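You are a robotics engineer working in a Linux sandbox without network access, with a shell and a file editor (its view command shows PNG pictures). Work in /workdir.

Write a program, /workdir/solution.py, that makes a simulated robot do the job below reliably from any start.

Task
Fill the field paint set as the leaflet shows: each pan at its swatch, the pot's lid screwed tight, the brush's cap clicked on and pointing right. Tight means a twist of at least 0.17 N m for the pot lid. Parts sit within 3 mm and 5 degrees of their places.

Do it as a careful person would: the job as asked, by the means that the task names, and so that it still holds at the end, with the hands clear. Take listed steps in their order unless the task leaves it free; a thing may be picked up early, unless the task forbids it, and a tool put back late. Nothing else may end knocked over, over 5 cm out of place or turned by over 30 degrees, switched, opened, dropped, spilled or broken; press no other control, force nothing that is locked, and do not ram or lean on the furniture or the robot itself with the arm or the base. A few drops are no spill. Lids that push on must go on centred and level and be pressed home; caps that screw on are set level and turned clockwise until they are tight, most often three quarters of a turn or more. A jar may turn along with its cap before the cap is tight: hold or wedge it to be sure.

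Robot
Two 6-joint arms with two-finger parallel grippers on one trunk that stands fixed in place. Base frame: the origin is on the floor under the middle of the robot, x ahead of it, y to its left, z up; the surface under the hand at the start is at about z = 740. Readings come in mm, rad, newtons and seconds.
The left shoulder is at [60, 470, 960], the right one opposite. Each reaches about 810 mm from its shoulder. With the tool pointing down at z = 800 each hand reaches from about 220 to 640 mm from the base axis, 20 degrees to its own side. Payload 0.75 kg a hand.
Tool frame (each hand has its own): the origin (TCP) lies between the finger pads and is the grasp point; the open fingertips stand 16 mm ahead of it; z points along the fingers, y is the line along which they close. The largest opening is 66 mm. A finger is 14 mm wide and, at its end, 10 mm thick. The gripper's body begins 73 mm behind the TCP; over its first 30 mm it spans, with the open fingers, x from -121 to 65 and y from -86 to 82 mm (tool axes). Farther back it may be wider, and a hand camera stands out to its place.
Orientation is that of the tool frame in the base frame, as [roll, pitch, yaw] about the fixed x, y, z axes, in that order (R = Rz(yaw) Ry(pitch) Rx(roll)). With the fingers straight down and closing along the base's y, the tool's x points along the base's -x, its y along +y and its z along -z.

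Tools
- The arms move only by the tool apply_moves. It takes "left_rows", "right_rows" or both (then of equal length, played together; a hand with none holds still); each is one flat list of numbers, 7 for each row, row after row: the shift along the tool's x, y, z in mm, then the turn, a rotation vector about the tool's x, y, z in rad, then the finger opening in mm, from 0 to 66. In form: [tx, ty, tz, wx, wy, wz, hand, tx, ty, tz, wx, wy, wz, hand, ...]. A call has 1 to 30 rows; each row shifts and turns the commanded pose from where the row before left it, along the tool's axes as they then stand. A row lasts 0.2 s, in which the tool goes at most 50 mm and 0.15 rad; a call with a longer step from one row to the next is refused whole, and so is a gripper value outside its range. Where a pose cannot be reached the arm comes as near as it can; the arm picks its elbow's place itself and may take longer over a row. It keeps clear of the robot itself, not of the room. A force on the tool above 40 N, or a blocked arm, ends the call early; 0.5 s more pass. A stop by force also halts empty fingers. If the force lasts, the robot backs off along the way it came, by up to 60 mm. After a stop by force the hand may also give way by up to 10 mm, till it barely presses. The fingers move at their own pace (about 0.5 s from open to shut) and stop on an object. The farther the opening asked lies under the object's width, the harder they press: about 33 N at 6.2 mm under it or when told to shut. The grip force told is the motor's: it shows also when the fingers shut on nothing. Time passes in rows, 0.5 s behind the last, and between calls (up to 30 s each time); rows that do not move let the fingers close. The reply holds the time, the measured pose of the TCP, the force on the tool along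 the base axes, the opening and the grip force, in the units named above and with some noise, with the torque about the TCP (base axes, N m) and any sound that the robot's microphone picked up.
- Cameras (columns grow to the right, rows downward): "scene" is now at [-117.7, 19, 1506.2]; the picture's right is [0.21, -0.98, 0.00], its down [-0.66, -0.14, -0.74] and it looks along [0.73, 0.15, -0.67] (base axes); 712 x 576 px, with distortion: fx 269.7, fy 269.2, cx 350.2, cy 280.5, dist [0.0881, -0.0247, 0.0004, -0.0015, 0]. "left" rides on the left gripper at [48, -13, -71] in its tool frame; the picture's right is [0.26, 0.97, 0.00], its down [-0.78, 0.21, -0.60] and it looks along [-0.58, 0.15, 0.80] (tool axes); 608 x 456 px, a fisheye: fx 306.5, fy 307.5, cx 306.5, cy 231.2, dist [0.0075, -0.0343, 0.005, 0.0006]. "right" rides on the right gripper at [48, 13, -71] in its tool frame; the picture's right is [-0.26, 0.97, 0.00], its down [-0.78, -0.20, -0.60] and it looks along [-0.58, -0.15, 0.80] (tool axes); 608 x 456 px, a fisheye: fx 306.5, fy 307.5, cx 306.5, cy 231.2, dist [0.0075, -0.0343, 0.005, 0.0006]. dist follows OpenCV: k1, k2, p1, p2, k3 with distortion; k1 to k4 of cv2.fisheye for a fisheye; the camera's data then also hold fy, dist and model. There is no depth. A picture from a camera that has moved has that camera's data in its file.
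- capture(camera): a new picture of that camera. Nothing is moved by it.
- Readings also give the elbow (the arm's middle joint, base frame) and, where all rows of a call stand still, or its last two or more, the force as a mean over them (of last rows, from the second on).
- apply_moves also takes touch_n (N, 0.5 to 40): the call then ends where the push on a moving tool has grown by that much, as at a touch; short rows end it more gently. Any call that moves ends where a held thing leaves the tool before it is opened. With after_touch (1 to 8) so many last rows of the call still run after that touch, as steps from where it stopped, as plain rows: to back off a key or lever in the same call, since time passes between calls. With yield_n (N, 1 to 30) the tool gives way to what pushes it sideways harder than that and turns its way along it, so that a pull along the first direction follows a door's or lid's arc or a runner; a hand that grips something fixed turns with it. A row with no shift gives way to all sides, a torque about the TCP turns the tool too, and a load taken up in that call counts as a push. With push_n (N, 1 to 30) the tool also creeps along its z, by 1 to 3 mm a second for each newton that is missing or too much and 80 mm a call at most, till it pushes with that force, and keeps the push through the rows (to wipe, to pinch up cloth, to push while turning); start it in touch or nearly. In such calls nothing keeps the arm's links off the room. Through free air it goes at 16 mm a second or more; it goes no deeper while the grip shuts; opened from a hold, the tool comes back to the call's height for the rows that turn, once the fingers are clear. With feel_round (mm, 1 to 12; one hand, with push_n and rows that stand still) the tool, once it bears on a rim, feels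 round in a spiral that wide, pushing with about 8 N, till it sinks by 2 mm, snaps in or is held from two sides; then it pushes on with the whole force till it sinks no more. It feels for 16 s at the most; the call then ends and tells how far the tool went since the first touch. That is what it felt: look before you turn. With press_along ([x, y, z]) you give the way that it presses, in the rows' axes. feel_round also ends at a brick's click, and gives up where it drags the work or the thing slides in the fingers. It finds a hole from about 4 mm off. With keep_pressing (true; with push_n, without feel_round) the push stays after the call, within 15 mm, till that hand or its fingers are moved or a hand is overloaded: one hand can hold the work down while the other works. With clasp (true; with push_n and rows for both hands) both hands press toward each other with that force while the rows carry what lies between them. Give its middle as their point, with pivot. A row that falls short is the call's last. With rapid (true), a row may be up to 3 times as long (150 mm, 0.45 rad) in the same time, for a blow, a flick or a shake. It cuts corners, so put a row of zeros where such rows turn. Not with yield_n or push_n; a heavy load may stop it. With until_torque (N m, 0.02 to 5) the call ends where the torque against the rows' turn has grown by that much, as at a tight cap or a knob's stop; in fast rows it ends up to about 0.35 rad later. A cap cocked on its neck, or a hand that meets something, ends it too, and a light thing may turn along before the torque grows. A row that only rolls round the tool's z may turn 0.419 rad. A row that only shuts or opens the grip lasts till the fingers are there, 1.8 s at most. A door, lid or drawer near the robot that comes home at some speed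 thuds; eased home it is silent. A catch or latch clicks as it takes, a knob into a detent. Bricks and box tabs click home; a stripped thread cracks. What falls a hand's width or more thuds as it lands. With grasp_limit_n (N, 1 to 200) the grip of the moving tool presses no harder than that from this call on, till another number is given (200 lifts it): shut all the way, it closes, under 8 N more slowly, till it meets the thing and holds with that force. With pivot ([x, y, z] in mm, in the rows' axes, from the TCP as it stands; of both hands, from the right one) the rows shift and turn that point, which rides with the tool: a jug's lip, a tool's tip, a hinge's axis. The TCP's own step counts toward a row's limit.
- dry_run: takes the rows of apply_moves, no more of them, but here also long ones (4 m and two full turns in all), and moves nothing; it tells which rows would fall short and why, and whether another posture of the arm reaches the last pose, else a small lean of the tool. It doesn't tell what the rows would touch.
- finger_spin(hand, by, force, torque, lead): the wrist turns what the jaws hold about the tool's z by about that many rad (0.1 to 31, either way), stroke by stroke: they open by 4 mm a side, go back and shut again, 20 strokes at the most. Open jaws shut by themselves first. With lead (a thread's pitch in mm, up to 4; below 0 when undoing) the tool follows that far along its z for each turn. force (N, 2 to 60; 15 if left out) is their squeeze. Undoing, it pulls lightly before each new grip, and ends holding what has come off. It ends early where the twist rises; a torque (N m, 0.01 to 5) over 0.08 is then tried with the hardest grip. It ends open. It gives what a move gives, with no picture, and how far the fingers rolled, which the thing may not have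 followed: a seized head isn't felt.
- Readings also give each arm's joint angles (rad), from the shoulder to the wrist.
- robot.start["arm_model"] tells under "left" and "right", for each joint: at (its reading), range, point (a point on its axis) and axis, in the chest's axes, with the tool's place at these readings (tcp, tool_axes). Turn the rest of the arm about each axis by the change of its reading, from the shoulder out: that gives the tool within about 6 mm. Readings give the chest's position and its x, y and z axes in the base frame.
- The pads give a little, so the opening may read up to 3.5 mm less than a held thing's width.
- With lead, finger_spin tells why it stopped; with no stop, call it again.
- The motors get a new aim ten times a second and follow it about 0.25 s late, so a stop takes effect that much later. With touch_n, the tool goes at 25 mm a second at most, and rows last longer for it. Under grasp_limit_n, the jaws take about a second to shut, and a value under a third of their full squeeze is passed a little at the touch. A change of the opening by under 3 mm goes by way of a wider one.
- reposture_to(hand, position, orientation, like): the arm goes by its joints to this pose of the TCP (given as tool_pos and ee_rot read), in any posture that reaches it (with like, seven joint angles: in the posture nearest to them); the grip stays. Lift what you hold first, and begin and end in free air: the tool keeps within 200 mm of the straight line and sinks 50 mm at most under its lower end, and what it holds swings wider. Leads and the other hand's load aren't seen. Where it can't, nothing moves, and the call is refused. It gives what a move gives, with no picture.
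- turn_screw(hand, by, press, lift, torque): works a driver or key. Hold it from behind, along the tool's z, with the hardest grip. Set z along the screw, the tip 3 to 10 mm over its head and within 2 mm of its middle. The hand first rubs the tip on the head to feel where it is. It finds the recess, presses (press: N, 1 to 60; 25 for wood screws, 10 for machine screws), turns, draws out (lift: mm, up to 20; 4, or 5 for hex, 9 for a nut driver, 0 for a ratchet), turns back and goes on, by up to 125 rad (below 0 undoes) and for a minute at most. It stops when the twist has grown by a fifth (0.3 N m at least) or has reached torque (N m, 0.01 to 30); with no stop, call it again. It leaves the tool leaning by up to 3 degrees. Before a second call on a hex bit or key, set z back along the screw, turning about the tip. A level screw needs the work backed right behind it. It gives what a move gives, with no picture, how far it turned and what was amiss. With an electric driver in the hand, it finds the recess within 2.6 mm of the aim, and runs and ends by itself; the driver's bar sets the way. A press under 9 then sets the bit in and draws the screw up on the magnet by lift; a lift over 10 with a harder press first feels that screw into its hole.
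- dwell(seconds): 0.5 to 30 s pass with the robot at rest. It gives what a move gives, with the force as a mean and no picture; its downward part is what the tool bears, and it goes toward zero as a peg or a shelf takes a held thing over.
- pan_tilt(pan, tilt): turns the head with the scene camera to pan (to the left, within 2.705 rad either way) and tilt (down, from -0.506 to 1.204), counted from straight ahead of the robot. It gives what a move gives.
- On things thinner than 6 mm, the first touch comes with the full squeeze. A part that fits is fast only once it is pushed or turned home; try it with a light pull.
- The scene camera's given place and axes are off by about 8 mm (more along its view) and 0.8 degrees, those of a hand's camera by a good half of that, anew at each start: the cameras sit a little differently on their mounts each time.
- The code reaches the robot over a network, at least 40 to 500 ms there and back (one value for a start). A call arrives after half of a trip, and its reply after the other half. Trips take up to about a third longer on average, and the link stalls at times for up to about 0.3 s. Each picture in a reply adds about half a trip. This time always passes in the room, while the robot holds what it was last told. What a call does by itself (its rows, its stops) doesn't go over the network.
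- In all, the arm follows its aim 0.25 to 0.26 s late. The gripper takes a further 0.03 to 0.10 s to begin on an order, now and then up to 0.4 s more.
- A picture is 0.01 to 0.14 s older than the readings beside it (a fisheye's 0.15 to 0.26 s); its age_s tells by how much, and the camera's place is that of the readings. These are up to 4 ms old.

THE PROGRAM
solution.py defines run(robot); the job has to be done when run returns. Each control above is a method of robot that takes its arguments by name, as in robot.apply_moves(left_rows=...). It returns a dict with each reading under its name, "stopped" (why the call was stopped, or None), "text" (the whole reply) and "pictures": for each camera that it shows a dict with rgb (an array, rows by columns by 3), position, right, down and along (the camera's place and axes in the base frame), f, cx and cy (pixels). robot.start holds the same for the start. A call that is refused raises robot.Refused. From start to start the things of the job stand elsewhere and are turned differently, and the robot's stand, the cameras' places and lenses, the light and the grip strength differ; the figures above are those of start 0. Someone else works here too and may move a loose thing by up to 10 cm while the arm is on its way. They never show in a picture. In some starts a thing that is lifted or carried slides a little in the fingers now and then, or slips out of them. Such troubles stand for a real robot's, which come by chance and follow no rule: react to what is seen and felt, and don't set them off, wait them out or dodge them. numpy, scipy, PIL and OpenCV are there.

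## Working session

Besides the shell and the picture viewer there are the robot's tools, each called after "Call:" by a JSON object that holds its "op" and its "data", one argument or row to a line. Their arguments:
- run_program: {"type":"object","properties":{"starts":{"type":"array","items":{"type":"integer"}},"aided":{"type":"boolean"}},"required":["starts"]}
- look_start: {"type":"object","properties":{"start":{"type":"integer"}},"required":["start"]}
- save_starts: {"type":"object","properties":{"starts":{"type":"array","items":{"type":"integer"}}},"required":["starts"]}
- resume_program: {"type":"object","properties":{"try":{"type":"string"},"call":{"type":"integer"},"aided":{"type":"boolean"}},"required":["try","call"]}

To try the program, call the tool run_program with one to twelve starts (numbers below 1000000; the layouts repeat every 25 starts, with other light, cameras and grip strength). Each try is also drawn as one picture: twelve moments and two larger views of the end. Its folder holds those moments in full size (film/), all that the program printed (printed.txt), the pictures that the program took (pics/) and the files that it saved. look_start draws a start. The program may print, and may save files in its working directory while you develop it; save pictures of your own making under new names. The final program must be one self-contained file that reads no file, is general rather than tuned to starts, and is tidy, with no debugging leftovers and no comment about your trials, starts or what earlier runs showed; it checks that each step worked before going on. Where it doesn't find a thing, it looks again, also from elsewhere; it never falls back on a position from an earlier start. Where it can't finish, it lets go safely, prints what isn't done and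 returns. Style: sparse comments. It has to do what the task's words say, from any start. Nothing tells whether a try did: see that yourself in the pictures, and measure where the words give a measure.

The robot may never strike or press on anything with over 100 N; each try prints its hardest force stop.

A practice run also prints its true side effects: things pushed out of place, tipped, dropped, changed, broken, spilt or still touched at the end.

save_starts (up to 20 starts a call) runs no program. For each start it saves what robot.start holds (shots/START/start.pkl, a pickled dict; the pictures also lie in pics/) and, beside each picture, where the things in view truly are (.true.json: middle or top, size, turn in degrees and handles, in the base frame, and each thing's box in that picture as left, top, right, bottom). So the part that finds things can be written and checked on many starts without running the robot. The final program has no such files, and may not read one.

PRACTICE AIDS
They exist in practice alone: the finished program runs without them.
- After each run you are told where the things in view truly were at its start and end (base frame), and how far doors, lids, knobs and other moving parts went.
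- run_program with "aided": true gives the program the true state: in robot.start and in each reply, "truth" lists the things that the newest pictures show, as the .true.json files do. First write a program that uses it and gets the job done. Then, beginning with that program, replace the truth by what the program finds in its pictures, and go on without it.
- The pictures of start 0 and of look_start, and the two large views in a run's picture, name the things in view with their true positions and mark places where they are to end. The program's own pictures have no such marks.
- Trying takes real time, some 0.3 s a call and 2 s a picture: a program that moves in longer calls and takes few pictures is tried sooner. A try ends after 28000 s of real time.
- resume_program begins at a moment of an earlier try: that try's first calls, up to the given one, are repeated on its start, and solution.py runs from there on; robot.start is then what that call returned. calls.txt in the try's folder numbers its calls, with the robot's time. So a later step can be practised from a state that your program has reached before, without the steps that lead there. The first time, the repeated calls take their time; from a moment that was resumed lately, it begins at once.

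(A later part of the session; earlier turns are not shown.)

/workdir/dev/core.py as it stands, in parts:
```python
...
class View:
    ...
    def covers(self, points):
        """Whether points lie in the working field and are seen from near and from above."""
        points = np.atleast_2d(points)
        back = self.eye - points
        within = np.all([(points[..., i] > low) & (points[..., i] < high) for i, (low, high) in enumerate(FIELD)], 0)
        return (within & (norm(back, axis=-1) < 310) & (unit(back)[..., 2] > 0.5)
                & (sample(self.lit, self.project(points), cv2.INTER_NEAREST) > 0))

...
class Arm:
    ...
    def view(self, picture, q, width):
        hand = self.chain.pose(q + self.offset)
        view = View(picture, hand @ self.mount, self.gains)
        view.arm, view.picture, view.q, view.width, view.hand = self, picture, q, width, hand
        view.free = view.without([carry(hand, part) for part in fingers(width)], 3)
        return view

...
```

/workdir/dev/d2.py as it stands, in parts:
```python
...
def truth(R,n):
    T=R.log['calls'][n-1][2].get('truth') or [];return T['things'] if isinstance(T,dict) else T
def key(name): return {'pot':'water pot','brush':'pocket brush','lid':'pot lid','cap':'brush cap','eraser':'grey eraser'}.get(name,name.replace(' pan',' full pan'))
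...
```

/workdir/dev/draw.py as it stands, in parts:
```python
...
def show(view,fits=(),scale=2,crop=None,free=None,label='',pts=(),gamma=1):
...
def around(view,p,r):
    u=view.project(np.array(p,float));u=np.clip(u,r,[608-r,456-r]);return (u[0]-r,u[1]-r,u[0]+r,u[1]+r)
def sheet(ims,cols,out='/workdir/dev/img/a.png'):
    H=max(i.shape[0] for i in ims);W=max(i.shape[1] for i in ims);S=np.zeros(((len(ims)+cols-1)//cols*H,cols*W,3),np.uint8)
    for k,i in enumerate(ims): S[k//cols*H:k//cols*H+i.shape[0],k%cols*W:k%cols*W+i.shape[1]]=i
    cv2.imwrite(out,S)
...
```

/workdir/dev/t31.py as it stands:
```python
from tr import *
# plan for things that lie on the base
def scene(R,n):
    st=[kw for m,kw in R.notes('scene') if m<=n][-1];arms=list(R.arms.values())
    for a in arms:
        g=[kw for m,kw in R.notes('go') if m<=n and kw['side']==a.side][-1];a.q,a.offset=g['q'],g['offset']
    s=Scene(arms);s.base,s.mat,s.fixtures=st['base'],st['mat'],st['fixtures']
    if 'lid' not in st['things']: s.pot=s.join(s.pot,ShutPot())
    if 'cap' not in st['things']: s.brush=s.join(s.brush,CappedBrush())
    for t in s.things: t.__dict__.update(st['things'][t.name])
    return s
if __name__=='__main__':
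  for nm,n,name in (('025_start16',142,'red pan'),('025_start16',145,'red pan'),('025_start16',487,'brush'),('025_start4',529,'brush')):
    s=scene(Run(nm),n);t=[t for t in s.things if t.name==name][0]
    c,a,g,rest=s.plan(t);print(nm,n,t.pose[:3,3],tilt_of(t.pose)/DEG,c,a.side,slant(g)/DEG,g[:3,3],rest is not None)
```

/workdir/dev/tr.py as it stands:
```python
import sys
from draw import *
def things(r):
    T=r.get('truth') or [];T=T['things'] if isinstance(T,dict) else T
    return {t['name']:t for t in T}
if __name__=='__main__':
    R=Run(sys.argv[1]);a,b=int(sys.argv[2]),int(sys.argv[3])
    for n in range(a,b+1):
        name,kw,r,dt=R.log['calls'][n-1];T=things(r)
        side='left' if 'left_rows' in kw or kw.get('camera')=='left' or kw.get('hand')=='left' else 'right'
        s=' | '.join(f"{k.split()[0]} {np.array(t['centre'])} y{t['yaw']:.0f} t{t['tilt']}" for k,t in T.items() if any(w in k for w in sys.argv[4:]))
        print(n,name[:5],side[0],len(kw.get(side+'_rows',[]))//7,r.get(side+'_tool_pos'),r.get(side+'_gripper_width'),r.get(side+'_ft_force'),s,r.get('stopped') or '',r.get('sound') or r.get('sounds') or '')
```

```bash
cd /workdir/dev; ls ../runs/046_start307 | head -20; ls ../runs/046_start307/pics | wc -l; cat d2.py; cat hooks.py | head -80; cat y10.py
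```

```text
calls.txt
film
film.png
log.pkl
log.txt
pics
printed.txt
solution.py
370
from t31 import *
def truth(R,n):
    T=R.log['calls'][n-1][2].get('truth') or [];return T['things'] if isinstance(T,dict) else T
def key(name): return {'pot':'water pot','brush':'pocket brush','lid':'pot lid','cap':'brush cap','eraser':'grey eraser'}.get(name,name.replace(' pan',' full pan'))
if __name__=='__main__':
  ims=[]
  for f in sorted(glob.glob('/workdir/runs/041_*/log.txt')):
    nm=f.split('/')[-2];R=Run(nm)
    for l in open(f):
        if 'refound' in l and 'None' in l:
            n=int(l.split()[0]);name=l.split('refound ')[1].split(' None')[0]
            t=[t for t in truth(R,n) if t['name']==key(name)]
            if not t: continue
            v=R.view(n);ims.append(show(v,[],2.6,around(v,t[0]['centre'],45),label=f"{nm[-3:]} {n} {name[:6]} {t[0]['tilt']}"))
  print(t[0]);sheet(ims,7)
import pickle as _pickle, time as _time, traceback as _traceback
np.set_printoptions(precision=2, suppress=True, linewidth=200)
LOG = {'calls': [], 'notes': []}
_t0 = _time.time()
_out = None


def say(*a):
    global _out
    if _out is None:
        _out = open('log.txt', 'w')
    print('%3d %4.0fs' % (len(LOG['calls']), _time.time() - _t0), *[('%.2f' % v if isinstance(v, float) else v) for v in a], file=_out, flush=True)


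class Spy:
    def __init__(self, robot):
        self.robot, self.start, self.Refused = robot, robot.start, robot.Refused
        LOG['start'] = self.light(robot.start)

    @staticmethod
    def light(r):
        r = dict(r)
        r['pictures'] = {k: {a: b for a, b in p.items() if a != 'rgb'} for k, p in (r.get('pictures') or {}).items()}
        return r

    def __getattr__(self, name):
        def call(**kw):
            t = _time.time()
            try:
                r = getattr(self.robot, name)(**kw)
            except self.Refused as e:
                say('REFUSED', name, e)
                raise
            LOG['calls'].append((name, kw, self.light(r), _time.time() - t))
            if r.get('stopped'):
                say('STOPPED', name, r['stopped'])
            return r
        return call


def note(kind, **kw):
    LOG['notes'].append((len(LOG['calls']), kind, kw))


def _arm_note(self, kind, **kw):
    note(kind, side=self.side, q=self.q.copy(), way=self.way.copy(), command=self.command.copy(), offset=self.offset.copy(), force=self.force, **kw)


Arm.note = _arm_note
_look = Arm.look


def _logged_look(self):
    v = _look(self)
    v.call = len(LOG['calls'])
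    note('view', side=self.side, q=self.q.copy(), width=self.width, offset=self.offset.copy(), mount=self.mount.copy())
    return v


Arm.look = _logged_look


def logged(f):
    def run(robot):
        try:
            f(Spy(robot))
        except Exception:
            say(_traceback.format_exc())
            print(_traceback.format_exc()[-600:])
        finally:
            say('end')
            _pickle.dump(LOG, open('log.pkl', 'wb'))
    return run


def restore(robot, name, call):
    """Rebuilds the job as it was at a call of an earlier try."""
    import glob
    log = _pickle.load(open(glob.glob(f'/workdir/runs/{name}*')[0] + '/log.pkl', 'rb'))
    now, robot.start = robot.start, log['start']
from d2 import *
import re,time
tot=ch=0
for f in sorted(glob.glob('/workdir/runs/04[23]_*/log.txt')):
    nm=f.split('/')[-2];R=Run(nm)
    for l in open(f):
        m=re.match(r'\s*(\d+)\s+\d+s\s+spot (.*?) \[(.*?)\] (\S+) (\S+) (\S+) (\S+)',l)
        if not m or 'fallen' in m[2]: continue
        n=int(m[1]);p=np.array(m[3].split(),float);s=scene(R,n)
        t=[t for t in s.things if t.name==m[2]][0]; g=flat(*p,float(m[4])*DEG)
        try: v=R.view(n)
        except Exception: continue
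        if not list(t.leanings(v,g,s.base)): continue
        t.held=None; new=t.settle(v,g,s.base,p[2]-t.size[2]/2)
        keep=Thing.leanings; Thing.leanings=lambda *a:[]; old=t.settle(v,g,s.base,p[2]-t.size[2]/2); Thing.leanings=keep
        tot+=1
        if not alike(old.pose,new.pose,1,0.05):
            tt=[x for x in truth(R,n) if x['name']==key(m[2])]
            print(nm,n,m[2],'old',old.pose[:3,3].round(),round(tilt_of(old.pose)/DEG),'%.2f'%old.share,'new',new.pose[:3,3].round(),round(tilt_of(new.pose)/DEG),'%.2f'%new.share,tt and (tt[0]['centre'],tt[0]['tilt']))
print(tot)
R=Run('043_start301')
for n in (187,189,191,193,195,197,199,201,203,205,207,209,211,213,215):
    try: v=R.view(n)
    except Exception: continue
    s=scene(R,n); out=[]
    for z in Fallen.sizes:
        t=Fallen(z); ft=t.find(v.blind_to(s.look_alikes(t),0),s.base)
        if ft: out.append((z[2],ft.pose[:3,3].round(),round(tilt_of(ft.pose)/DEG),round(float(ft.share),2)))
    print(n,out)
```

```bash
cd /workdir/dev; for s in 307 312 301; do echo == $s; grep -n -E "DROP|seek|TROUBLE|==|spot|found" ../runs/046_start$s/log.txt | cut -c1-190 | tail -42; done; cat t31.py | head -50
```

```text
== 307
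73:105  228s   seek purple pan 3
75:107  231s == purple pan
77:110  236s     spot purple pan [498.92  -8.49 757.52] 90.06 0.45 1.00 1.00
93:127  255s == eraser
95:129  258s     spot eraser [ 557.25 -252.64  758.17] 170.52 0.44 0.96 1.00
100:139  270s   DROP eraser [([368.0, -138.0, 763.0], -79.0, 90)]
101:139  270s   TROUBLE dropped
102:141  271s == eraser
103:141  271s   seek eraser 0
122:199  350s   TROUBLE the eraser was not found
123:199  350s == eraser
124:199  350s   seek eraser 0
132:215  372s   TROUBLE the eraser was not found
133:215  372s == eraser
134:215  372s   seek eraser 0
140:231  391s   TROUBLE the eraser was not found
141:231  391s == eraser
142:231  391s   seek eraser 0
150:247  412s   TROUBLE the eraser was not found
151:247  412s == eraser
152:247  412s   seek eraser 0
171:312  510s   TROUBLE the eraser was not found
172:312  510s == eraser
173:312  510s   seek eraser 0
179:329  533s   TROUBLE the eraser was not found
180:329  533s == eraser
181:329  533s   seek eraser 0
188:345  553s   TROUBLE the eraser was not found
189:345  553s == eraser
190:345  553s   seek eraser 0
198:361  574s   TROUBLE the eraser was not found
199:361  574s == eraser
200:361  574s   seek eraser 0
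217:418  649s   TROUBLE the eraser was not found
218:418  649s == eraser
219:418  649s   seek eraser 0
227:435  671s   TROUBLE the eraser was not found
228:435  671s == eraser
246:    self.seek(thing)
248:  File "solution.py", line 2472, in seek
249:    if n[0]>14: raise RuntimeError('too many seeks')
251:RuntimeError: too many seeks
== 312
68: 97  212s     spot fallen pan [483.59 -60.98 755.83] -90.82 2.14 1.00 1.00
74:109  228s     spot fallen pan [463.16 -48.32 749.68] 91.93 0.02 0.57 1.00
75:109  228s == purple pan
76:109  228s   seek purple pan 3
78:112  234s == purple pan
80:114  237s     spot purple pan [463.15 -46.22 756.28] 91.67 0.20 1.00 1.00
95:131  254s == eraser
97:133  257s     spot eraser [ 466.58 -174.71  752.72] 149.04 10.11 0.97 1.00
102:143  269s   DROP eraser [([442.0, -131.0, 763.0], -171.0, 90)]
103:143  269s   TROUBLE dropped
104:145  270s == eraser
105:145  270s   seek eraser 0
128:220  376s   TROUBLE the eraser was not found
129:220  376s == eraser
130:220  376s   seek eraser 0
136:237  399s   TROUBLE the eraser was not found
137:237  399s == eraser
138:237  399s   seek eraser 0
146:253  421s   TROUBLE the eraser was not found
147:253  421s == eraser
148:253  421s   seek eraser 0
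157:269  442s   TROUBLE the eraser was not found
158:269  442s == eraser
159:269  442s   seek eraser 0
177:334  543s   TROUBLE the eraser was not found
178:334  543s == eraser
179:334  543s   seek eraser 0
185:351  567s   TROUBLE the eraser was not found
186:351  567s == eraser
187:351  567s   seek eraser 0
196:367  588s   TROUBLE the eraser was not found
197:367  588s == eraser
198:367  588s   seek eraser 0
204:383  610s   TROUBLE the eraser was not found
205:383  610s == eraser
206:383  610s   seek eraser 0
222:436  681s   TROUBLE the eraser was not found
223:436  681s == eraser
241:    self.seek(thing)
243:  File "solution.py", line 2472, in seek
244:    if n[0]>14: raise RuntimeError('too many seeks')
246:RuntimeError: too many seeks
== 301
88:139  323s   found [(np.float64(30.0), array([476.66, -25.04, 765.87]), 0.8840579710144928)]
89:142  328s     spot fallen pan [486.52 -27.38 761.61] 1.06 10.49 0.87 1.00
92:145  345s     spot fallen pan [476.76 -25.6  766.22] 178.70 0.15 0.60 1.00
93:145  346s   seek fallen pan 0
95:149  351s     spot fallen pan [478.41 -27.1  764.54] -8.07 0.16 0.54 1.00
96:149  351s   seek fallen pan 0
98:154  359s     spot fallen pan [486.04 -26.63 761.77] -179.46 10.80 0.87 1.00
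101:157  379s     spot fallen pan [477.65 -25.91 766.61] -179.30 0.08 0.52 1.00
102:160  383s     spot fallen pan [486.14 -27.83 761.82] 179.27 10.49 0.84 1.00
105:163  401s     spot fallen pan [478.25 -25.76 764.97] -178.73 0.39 0.59 1.00
106:163  401s   seek fallen pan 0
108:168  409s     spot fallen pan [485.98 -27.12 762.22] 0.69 10.65 0.86 1.00
111:171  428s     spot fallen pan [478.19 -25.8  764.91] -178.18 0.44 0.67 1.00
113:173  443s     spot fallen pan [476.43 -25.44 766.26] 179.19 0.18 0.71 1.00
115:175  460s     spot fallen pan [475.43 -25.45 766.98] 178.98 0.20 0.86 1.00
116:175  460s   TROUBLE the fallen pan was not seen at rest
117:177  462s == purple pan
118:177  462s   seek purple pan 3
120:179  466s   found [(np.float64(30.0), array([476.32, -25.91, 766.17]), 0.7301587301587301)]
121:181  469s     spot fallen pan [478.71 -27.55 764.17] -5.57 0.14 0.58 1.00
122:181  469s   seek fallen pan 0
124:186  479s     spot fallen pan [484.42 -27.07 762.84] -0.05 9.96 0.86 1.00
127:189  498s     spot fallen pan [478.08 -25.84 765.17] -178.35 0.47 0.62 1.00
128:189  499s   seek fallen pan 0
130:194  507s     spot fallen pan [486.79 -27.17 761.5 ] 0.49 10.31 0.83 1.00
133:197  524s     spot fallen pan [476.88 -25.73 766.44] 179.71 4.53 0.89 1.00
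135:199  542s     spot fallen pan [475.49 -25.64 767.04] 178.91 0.44 0.90 1.00
141:211  567s     spot fallen pan [ 315.36 -128.62  765.91] 132.77 0.65 0.84 1.00
142:211  567s == purple pan
143:211  567s   seek purple pan 3
150:227  593s   TROUBLE the purple pan was not found
151:227  593s == purple pan
152:227  593s   seek purple pan 3
154:229  596s   found [(np.float64(30.0), array([ 315.89, -129.03,  765.81]), 0.9166666666666666)]
155:232  601s     spot fallen pan [ 315.37 -128.67  766.53] 132.77 0.45 0.72 1.00
158:235  607s     spot fallen pan [ 314.98 -131.31  765.06] 135.28 0.58 0.70 1.00
164:247  622s     spot fallen pan [504.91  -5.55 754.32] -97.59 0.05 0.37 0.73
165:247  622s == purple pan
180:    found = self.seek(pan, *map(Fallen, Fallen.sizes))
181:  File "solution.py", line 2472, in seek
182:    if n[0]>14: raise RuntimeError('too many seeks')
184:RuntimeError: too many seeks
from tr import *
# plan for things that lie on the base
def scene(R,n):
    st=[kw for m,kw in R.notes('scene') if m<=n][-1];arms=list(R.arms.values())
    for a in arms:
        g=[kw for m,kw in R.notes('go') if m<=n and kw['side']==a.side][-1];a.q,a.offset=g['q'],g['offset']
    s=Scene(arms);s.base,s.mat,s.fixtures=st['base'],st['mat'],st['fixtures']
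    if 'lid' not in st['things']: s.pot=s.join(s.pot,ShutPot())
    if 'cap' not in st['things']: s.brush=s.join(s.brush,CappedBrush())
    for t in s.things: t.__dict__.update(st['things'][t.name])
    return s
if __name__=='__main__':
  for nm,n,name in (('025_start16',142,'red pan'),('025_start16',145,'red pan'),('025_start16',487,'brush'),('025_start4',529,'brush')):
    s=scene(Run(nm),n);t=[t for t in s.things if t.name==name][0]
    c,a,g,rest=s.plan(t);print(nm,n,t.pose[:3,3],tilt_of(t.pose)/DEG,c,a.side,slant(g)/DEG,g[:3,3],rest is not None)
```

```bash
cd /workdir/dev; export OMP_NUM_THREADS=1 OPENBLAS_NUM_THREADS=1; cat > z1.py <<'E'
from d2 import *
ims=[]
for nm,a in (('046_start307',139),('046_start312',143)):
    R=Run(nm);k=0
    for n in range(a+1,a+120):
        try: v=R.view(n)
        except Exception: continue
        t=[t for t in truth(R,n) if t['name']==key('eraser')]
        if not t or not v.covers(np.array(t[0]['centre'])): continue
        ims.append(show(v,[],2.6,around(v,t[0]['centre'],45),label=f"{nm[-3:]} {n} {t[0]['tilt']}"));k+=1
        if k==12: break
    print(t)
sheet(ims,6)
E
timeout 300 python3 z1.py; sed -n 420,640p src/e_things.py; cat src/f_scene.py
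```

```text
[{'name': 'grey eraser', 'centre': [368.0, -138.0, 763.0], 'size': [24.0, 36.0, 14.0], 'yaw': -79.0, 'tilt': 90, 'foot_top_z': [751.0, 775.0]}]
[{'name': 'grey eraser', 'centre': [442.0, -131.0, 763.0], 'size': [24.0, 36.0, 14.0], 'yaw': -171.0, 'tilt': 90, 'foot_top_z': [751.0, 775.0]}]


class Pot(Thing):
    name, size, period = 'pot', np.array([42.0, 42.0, 40.0]), 0
    least, bite, rise, give, headings = 0.66, 18.0, 4.5, 6.5, np.arange(16) * np.pi / 8
    mouth = ring(0, 0, 20, 16.45, BRIGHTER)
    solid = drum((-20, 21), (8, 21), (20, 18.4))
    shell = drum((-18.6, 19.6), (7.6, 19.6), (18.6, 16.95))
    feature = staticmethod(ridges)

    def edges(self, eye):
        return np.vstack([self.mouth, outline(self.shell, eye, 1.4, step=2.5)])

    @staticmethod
    def pattern(x, y):
        return contrast(abs(np.hypot(x, y) - 17.5) < 2.5, np.hypot(x, y) < 24)


class Lid(Thing):
    name, size, period, faint, least = 'lid', np.array([44.5, 44.5, 12.0]), 0, 5.0, 0.8
    bite, clarity, headings, fastening = 4.0, 0.62, Pot.headings, 'screwed on'
    floors = Thing.floors + (BASE_Z + 29,)
    seat, leeway = flat(*HOLLOWS['pot'][:2], 31), (1, 1, 1, 0.02, 0.02, 0.04)
    solid = drum((-6, 22.25), (3.5, 22.25), (6, 19.75))

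    def ways(self, scene):
        return WAYS[:1]

    def arrival(self, way):
        return raised(self.seat, 5)

    def outcomes(self):
        return [frame(UP * height) for height in (0, 2.5, 5)]

    def fits_in(self, off):
        return -2 < off[2, 3] < 7.5 and norm(off[:2, 3]) < 3 and tilt_of(off) < 5 * DEG

    def meets(self, scene):
        return [self, scene.pot]

    def awkwardness(self, grips):
        return (slant(grips) / 0.04) ** 2

    def edges(self, eye):
        return outline(self.solid, eye, 0, (1, 0, -0.6))

    @staticmethod
    def feature(plan):
        return -plan.max(-1) - 1.5 * np.ptp(plan, axis=-1)

    @staticmethod
    def pattern(x, y):
        return contrast(np.hypot(x, y) < 21, np.hypot(x, y) < 31)

    def looks_right(self, view, pose):
        _, saturation, value = colours_at(view, pose, x=(-9, 0, 9), y=(-9, 0, 9), z=[6])
        return (np.median(saturation) < 0.25 and np.median(value) < 0.65 * view.brightness
                and np.ptp(np.sort(value)[3:-1]) < 0.1)


class ShutPot(Thing):
    """The pot with the lid run down on it; it is held by the lid."""
    name, size, period, faint, clarity = 'pot', Pot.size, 0, Lid.faint, Lid.clarity
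    bite, rise, headings, leans, fastening = 34.0, Pot.rise, Pot.headings, [0], 'screwed tight'
    lid, top = Lid(), frame((0, 0, 16))
    solid = np.vstack([Pot.solid, carry(top, Lid.solid)])
    feature, pattern = staticmethod(Lid.feature), staticmethod(Lid.pattern)

    def grip(self, lean):
        return self.top @ self.lid.grip(lean)

    def widths(self, grips):
        return self.lid.widths(grips)

    def edges(self, eye):
        lid = self.lid.edges(eye - self.top[:3, 3]) + np.r_[self.top[:3, 3], np.zeros(6)]
        body = outline(np.vstack([Pot.shell, 0.94 * self.solid]), eye, 1.4)
        return lid if self.held is None else np.vstack([lid, body[body[:, 2] < 5]])

    def looks_right(self, view, pose):
        return self.lid.looks_right(view, pose @ self.top)


class Rod(Thing):
    period, flat_top = 2 * np.pi, False
    floors = (MAT_Z + 8, MAT_Z, TABLE_Z, BASE_Z - DEPTH, BASE_Z)
    let_go, leeway = 4.0, (2, 0.4, 0.25, 0.02, 0.02, 0.02)
    turns = np.array([frame(rotation=turn((roll * DEG, 0, 0))) for roll in (0, -8, 8, -16, 16)])

    def grips(self):
        return np.array([frame((x, 0, 6.5 * abs(np.sin(lean)) - 3), pointing(heading, lean))
                         for x, heading, lean in product(self.holds, (0, np.pi), self.leans)])

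    def ways(self, scene):
        return WAYS[:1]

    @staticmethod
    def tube_edges(solid, eye, change):
        """The ends count thrice, as they tell how far off it is."""
        edges = outline(solid, eye, 0, change, step=1.8)
        return np.repeat(edges, 1 + 2 * (np.abs(edges[:, 3]) < 0.7), 0)


class Brush(Rod):
    """Its pose is that of the handle's middle, with x toward the bristles."""
    name, size, likeness, clarity = 'brush', np.array([70.0, 12.0, 12.0]), 2 * np.pi, 0.6
    seat, holds, tint = flat(GROOVE_END + 35, GROOVE_Y, 6 - DEPTH), (0, 7, 13), (0.5, 0, -0.5)
    handle = drum((-35, 4.1), (-33.3, 5.7), (34.4, 5.7), (35, 5.1), axis=0)
    head = drum((36, 4), (48, 4), (62, 2.75), (68, 2.75), (81, 0.8), axis=0)
    solid = np.vstack([handle, head])

    def arrival(self, way):
        return shifted(self.seat, (4, 0, 7))

    def outcomes(self):
        return [frame((x, 0, 0)) for x in np.arange(-5, 11, 2.5)]

    def fits_in(self, off):
        return -3.5 < off[0, 3] < 9 and abs(off[1, 3]) < 2.2 and off[2, 3] < 1.5 and tilt_of(off) < 5 * DEG

    def edges(self, eye):
        handle, head = self.tube_edges(self.handle, eye, self.tint), outline(self.head, eye)
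        behind_head = (handle[:, 0] > 34) & (eye[0] > 45)
        return np.vstack([handle[~behind_head], head[(head[:, 0] > 42) & (head[:, 0] < 70)]])

    @staticmethod
    def head_contrast(view, pose):
        """How far the strip where the head should be stands out from both its sides; middling if it is hidden."""
        pixels = view.project(carry(pose, grid_of(x=range(40, 68, 3), y=(-8, -2, 0, 2, 8))[:, :3]))
        shades = np.log(sample(view.image, pixels) + 8).reshape(5, -1, 3)
        free = sample(view.free, pixels, cv2.INTER_NEAREST).reshape(5, -1).all(0)
        steps = np.minimum(*(norm(shades[1:4] - side, axis=2) for side in shades[::4])).max(0)
        return np.median(steps[free]) if free.sum() > 2 else 0.33

    def settle(self, view, guess, base, likely):
        fit = super().settle(view, guess, base, likely)
        back = fit.pose @ flat(0, 0, 0, np.pi)
        if self.head_contrast(view, back) > self.head_contrast(view, fit.pose):
            return super().settle(view, back, base, likely)
        return fit

    @staticmethod
    def feature(plan):
        return np.clip(plan[..., 2] - plan[..., 0], 0.15, 0.5)

    @staticmethod
    def pattern(x, y):
        return contrast((abs(x) < 35) & (abs(y) < 5.5), (abs(x) < 41) & (abs(y) < 12))

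    def looks_right(self, view, pose):
        hue, saturation, _ = colours_at(view, pose, x=range(-30, 31, 5), y=(-3, 0, 3))
        return ((abs(hue - 220) < 35) & (saturation > 0.15)).reshape(3, -1).any(0).mean() > 0.8


class Cap(Rod):
    """Its x runs from the mouth to the shut end."""
    name, size = 'cap', np.array([54.0, 12.0, 12.0])
    seat, holds, fastening = shifted(Brush.seat, (62, 0, 0)), (0, 20), 'clicked on'
    mouth, slide = np.array([-27.0, 0, 0]), (56, 56, 50, 42, 34, 26)
    tint, clarity, two_faced = (-0.35, 0, 0.65), 0.45, True
    solid = drum((-27.05, 5.62), (25, 5.62), (26.4, 4.9), (27.05, 3.4), axis=0)

    def dipped(self, gap):
        """Its pose in the base, gap short of its place, with the mouth in the groove and the shut end raised."""
        return self.seat @ frame(self.mouth + (gap, 0, -0.5), turn((0, -5 * DEG, 0))) @ frame(-self.mouth)

    def stations(self, way):
        return [self.dipped(self.slide[0]), self.dipped(self.slide[-1]), self.waiting(way)]

    def waiting(self, way):
        return shifted(self.seat, (-40, 0, 45))

    def outcomes(self):
        return [frame((x, 0, 0)) for x in range(0, 37, 3)]

    def fits_in(self, off):
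        return -3 < off[0, 3] < 38 and norm(off[1:3, 3]) < 3 and tilt_of(off) < 6 * DEG

    def meets(self, scene):
        return [self, scene.brush]

    def shows_front(self, view, end):
        """Whether the end at +1 or -1 along x is dark and uneven, as the mouth is."""
        face = colours_at(view, self.pose, x=[27 * end], y=np.linspace(-3, 3, 9), z=np.linspace(-2.5, 2.5, 9))[2]
        tube = colours_at(view, self.pose, x=range(-20, 21, 5), y=(-4, -2, 0, 2, 4), z=[4])[2]
        dark, bright = np.percentile(face, (10, 90))
        say('mouth', float(dark ** 2 / bright / np.median(tube)))  #dev
        return dark ** 2 < 0.37 * bright * np.median(tube)

    def edges(self, eye):
        return self.tube_edges(self.solid, eye, self.tint)

    @staticmethod
    def feature(plan):
        return np.clip(plan[..., 1] - plan[..., 2], 0.5, 1.0)

    @staticmethod
    def pattern(x, y):
        return contrast((abs(x) < 26) & (abs(y) < 5.5), (abs(x) < 33) & (abs(y) < 12))

    def looks_right(self, view, pose):
        hue, saturation, _ = colours_at(view, pose, x=range(-21, 22, 3), y=(-3, 0, 3))
        return ((abs(hue - 45) < 15) & (saturation > 0.45)).reshape(3, -1).any(0).mean() > 0.8


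class CappedBrush(Brush):
    """The brush with its cap clicked on."""
    top = frame((62, 0, 0))
    solid = np.vstack([Brush.handle, carry(top, Cap.solid)])

    def arrival(self, way):
        return shifted(self.seat, (2, 0, 7))

    def edges(self, eye):
        edges = self.tube_edges(self.solid, eye, Brush.tint)
        edges[edges[:, 0] > 35, 6:] = Cap.tint
        return edges


# ---------------------------------------------------------------- what stands where, and what is in reach

PLAY = 9.0
HOVER = 40.0
HOPELESS = 90.0
# The robot's own stand, and how far the arms' controller keeps the hands from it.
STAND, STAND_MARGIN = (frame((0, 0, 402)), np.array([320, 600, 804]), False), 26.0
FINGER_POINTS = np.array([(x, side * y, -back) for back, side in product((0, 4, 9, 15, 22, 30, 40, 52, 66), (1, -1))
                          for x in (-max(7, 2.3 + 0.35 * back), 0, 7 + 0.22 * back)
                          for y in (0, max(10, 2 + 0.42 * back))])
FINGER_SIDES = np.array([(0, side / 2, 0) for _, side, _ in product(range(9), (1, -1), range(6))])
BODY_POINTS = np.vstack([grid_of(x=(-27, 25), y=np.linspace(-86, 86, 7), z=(-86, -120)),
                         grid_of(x=(45, 68), y=(-26, 0, 26), z=(-85, -105)),
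                         grid_of(x=(-123, -92, -62), y=(-28, 28), z=(-109, -155))])[:, :3]


def hand_points(hands, openings):
    """Points all over the hand, for each of its poses and openings."""
    jaws = FINGER_POINTS + FINGER_SIDES * np.broadcast_to(openings, len(hands))[:, None, None]
    points = np.concatenate([jaws, np.broadcast_to(BODY_POINTS, (len(hands), *BODY_POINTS.shape))], 1)
    return points @ hands[:, :3, :3].transpose(0, 2, 1) + hands[:, None, :3, 3]


def gaps(points, box):
    """How far points lie outside a box or an upright cylinder."""
    pose, size, is_round = box
    local = np.abs(carry(inv(pose), points))
    out = local - size / 2
    if is_round:
        out = np.stack([norm(local[..., :2], axis=-1) - size[0] / 2, out[..., 2]], -1)
    return norm(np.maximum(out, 0), axis=-1) + np.minimum(out.max(-1), 0)


class Scene:
    """What is known of the table, and the choice of grips and places that follows from it."""

    def __init__(self, arms):
        self.arms = arms
        self.pans = [Pan(colour) for colour in HUES]
        self.eraser, self.plate = Eraser(), Plate()
        self.pot, self.lid, self.brush, self.cap = Pot(), Lid(), Brush(), Cap()
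        self.things = self.pans + [self.eraser, self.plate, self.pot, self.lid, self.brush, self.cap]
        self.base = self.mat = None
        self.fixtures, self.shunned = [], []

    def standing(self, *ignored):
        return [thing for thing in self.things
                if thing.pose is not None and thing.held is None and thing not in ignored]

    def boxes(self, *ignored):
        base = [] if self.base is None else [(raised(self.base, -9), BASE_SIZE, False)]
        return base + self.fixtures + [thing.box for thing in self.standing(*ignored)]

    def look_alikes(self, thing):
        """The eraser and the plate's wells may be taken for another plain box."""
        return [other for other in self.standing(thing) if other in (self.eraser, self.plate)]

    def join(self, part, whole):
        """From here on a part and its lid or cap are one thing, which stands in its place."""
        whole.pose, whole.last_seen, whole.placed = self.base @ whole.seat, part.last_seen, True
        at = self.things.index(part)
        self.things[at:at + 2] = [whole]
        return whole

    def move_base(self, pose):
        for thing in self.standing():
            if thing.placed:
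                thing.pose = pose @ inv(self.base) @ thing.pose
        self.base = pose

    def note_furniture(self):
        """The mat lies at least under what stands level on it, the rests under the rods, the leaflet behind all."""
        level = [thing for thing in self.standing(self.plate, self.eraser)
                 if thing.box[0][2, 3] - thing.size[2] / 2 > MAT_Z - 4]
        points = np.vstack([carry(self.base, corners(BASE_SIZE))] + [carry(thing.pose, thing.solid) for thing in level])
        self.mat = cv2.convexHull(points[:, :2].astype(np.float32))
        foot = max([points[:, 0].max()]
                   + [carry(thing.pose, thing.solid)[:, 0].max() - 15 for thing in self.standing()]) + 35
        leaflet = frame((foot, self.base[1, 3], TABLE_Z), turn((0, 12 * DEG, 0))) @ frame((50, 0, 160))
        self.fixtures.append((leaflet, np.array([100, 560, 320]), False))
        for rod, places in ((self.brush, (-26, 26)), (self.cap, (-21, 21))):
            if rod.pose is not None:
                self.fixtures += [(rod.pose @ frame((x, 0, -7)), np.array([6, 23, 14]), False) for x in places]

    def clearances(self, points, ignored=(), floor=MAT_Z):
        """For each set of points, its distance from each obstacle."""
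        return np.stack([points[..., 2].min(-1) - floor, gaps(points, STAND).min(-1) - STAND_MARGIN]
                        + [gaps(points, box).min(-1) for box in self.boxes(*ignored)], -1)

    def effort(self, arm, hands, openings, ignored=(), floor=MAT_Z, margin=16):
        """A cost for each of these poses: it grows near the arm's limits, near things, and where a step has failed."""
        cost = np.full(len(hands), np.inf)
        above = frame(UP * HOVER) @ hands
        stretch = np.maximum(arm.chain.stretch(hands), arm.chain.stretch(above))
        near = np.flatnonzero(stretch < arm.chain.reach - margin)
        if len(near):
            q = arm.postures(hands[near])
            q[np.isnan(arm.postures(above[near]))] = np.nan
            points = hand_points(hands[near], np.broadcast_to(openings, len(hands))[near])
            clear = self.clearances(points, ignored, floor)
            cost[near] = ((np.maximum(0, stretch[near] - arm.chain.reach + 45) / 15) ** 2 + (q[:, 5] / 2.2) ** 4
                          + (np.maximum(0, 0.7 - q[:, 4]) / 0.2) ** 2 + (slant(hands[near]) / 0.4) ** 2
                          + (10 * np.exp(-clear / 1.8) + 30 * np.maximum(0, -clear)).sum(-1))
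        for pose in self.shunned:
            near = norm(hands[:, :2, 3] - pose[:2, 3], axis=1) < 30
            cost += 4 * near * (norm(rotvec(inv(pose) @ hands), axis=1) < 0.4)
        return np.nan_to_num(cost, nan=np.inf, posinf=np.inf)

    def grips(self, thing):
        """A thing's grips; on the base they are level, and so shallow that the fingertips stay above it."""
        grips = thing.grips()
        if not on_base(self.base, thing.pose):
            return grips
        hands = flat(*thing.pose[:3, 3], yaw_of(thing.pose)) @ grips
        hands[:, 2, 3] += np.clip(-gaps(hand_points(hands, thing.spans(grips) + PLAY), self.boxes()[0]).min(-1), 0, 3)
        return inv(thing.pose) @ hands

    def taking(self, arm, thing, pose, grips):
        floor = min(MAT_Z, carry(pose, thing.solid)[:, 2].min()) - 2
        effort = self.effort(arm, pose @ grips, thing.spans(grips) + PLAY, [thing], floor)
        return effort + (thing.skew(grips) / 0.12) ** 2

    def seating(self, arm, thing, grips, from_here=False):
        """For each grip, the least cost of putting the thing in its place, and that place's turn and way."""
        choices = list(product(thing.turns, thing.ways(self)))
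        stations = np.array([[self.base @ pose @ spin @ grips for pose in thing.stations(way)]
                             for spin, way in choices])
        openings = np.tile(thing.widths(grips) + thing.let_go, len(choices))
        costs = np.max([self.effort(arm, np.vstack(hands), openings, thing.meets(self), margin=9 if from_here else 20)
                        for hands in stations.swapaxes(0, 1)], 0)
        if from_here:
            costs += 2 * arm.detour(np.vstack([self.base @ thing.waiting(way) @ spin @ grips for spin, way in choices]))
        else:
            costs += 6 * thing.misses[arm.side]
        costs = costs.reshape(len(choices), -1) + thing.awkwardness(grips)
        return costs.min(0), [choices[i] for i in costs.argmin(0)]

    def spare_places(self, thing):
        """Free spots on the mat."""
        low, high = self.mat.min((0, 1)), self.mat.max((0, 1))
        spots = grid_of(x=np.arange(low[0], high[0], 24), y=np.arange(low[1], high[1], 24),
                        z=[MAT_Z + thing.size[2] / 2])[:, :3]
        radius = norm(thing.solid[:, :2], axis=1).max()
        inside = np.array([cv2.pointPolygonTest(self.mat, spot[:2], True) for spot in spots]) > min(radius, 20) - 5
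        free = self.clearances(spots[:, None], [thing], 0).min(-1) > min(radius, 48) + 7
        return spots[inside & free]

    def stopover(self, thing, first, grips, costs, second):
        """The best place for one arm to set a thing down and another to take it from: cost, first grip and place."""
        others = thing.grips()
        seat = self.seating(second, thing, others)[0]
        others, seat = others[np.argsort(seat)[:14]], np.sort(seat)[:14]
        spots = self.spare_places(thing)
        far = sum(np.maximum(0, norm((spots - arm.chain.shoulder)[:, :2], axis=1) - 500) ** 2
                  for arm in (first, second))
        best = np.inf, None, None
        for spot in spots[np.argsort(far + norm(spots - self.base[:3, 3], axis=1))[:5]]:
            for yaw in np.arange(0, thing.period or 0.1, np.pi / 8):
                rest = flat(*spot, yaw)
                if self.clearances(carry(rest, thing.hull)[None], [thing], 0).min() < 6:
                    continue
                onward = (self.taking(second, thing, rest, others) + seat).min()
                if onward + costs.min() < best[0]:
                    turned = np.vstack(thing.turns[:, None] @ grips)
                    there = self.taking(first, thing, rest, turned).reshape(-1, len(grips))
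                    cost = there.min(0) + costs
                    if cost.min() + onward < best[0]:
                        i = cost.argmin()
                        best = cost[i] + onward, grips[i], rest @ thing.turns[there[:, i].argmin()]
        return best

    def plan(self, thing):
        """The cost, arm and grip of taking a thing, and where to set it down first if one move will not do."""
        grips = self.grips(thing)
        take = {arm: self.taking(arm, thing, thing.pose, grips) + arm.detour(raised(thing.pose, HOVER) @ grips)
                for arm in self.arms}
        seat = {arm: self.seating(arm, thing, grips)[0] for arm in self.arms}
        best = min(((costs.min(), arm, grips[costs.argmin()], None)
                    for arm in self.arms for costs in [take[arm] + seat[arm]]),
                   key=lambda option: option[0])
        for first, second in product(self.arms, repeat=2):
            bother = 7 + 2 * (first is not second)
            if take[first].min() + seat[second].min() + bother < min(best[0], HOPELESS):
                few = np.argsort(take[first])[:14]
                cost, grip, rest = self.stopover(thing, first, grips[few], take[first][few], second)
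                if cost + bother < best[0]:
                    best = cost + bother, first, grip, rest
        return best
```

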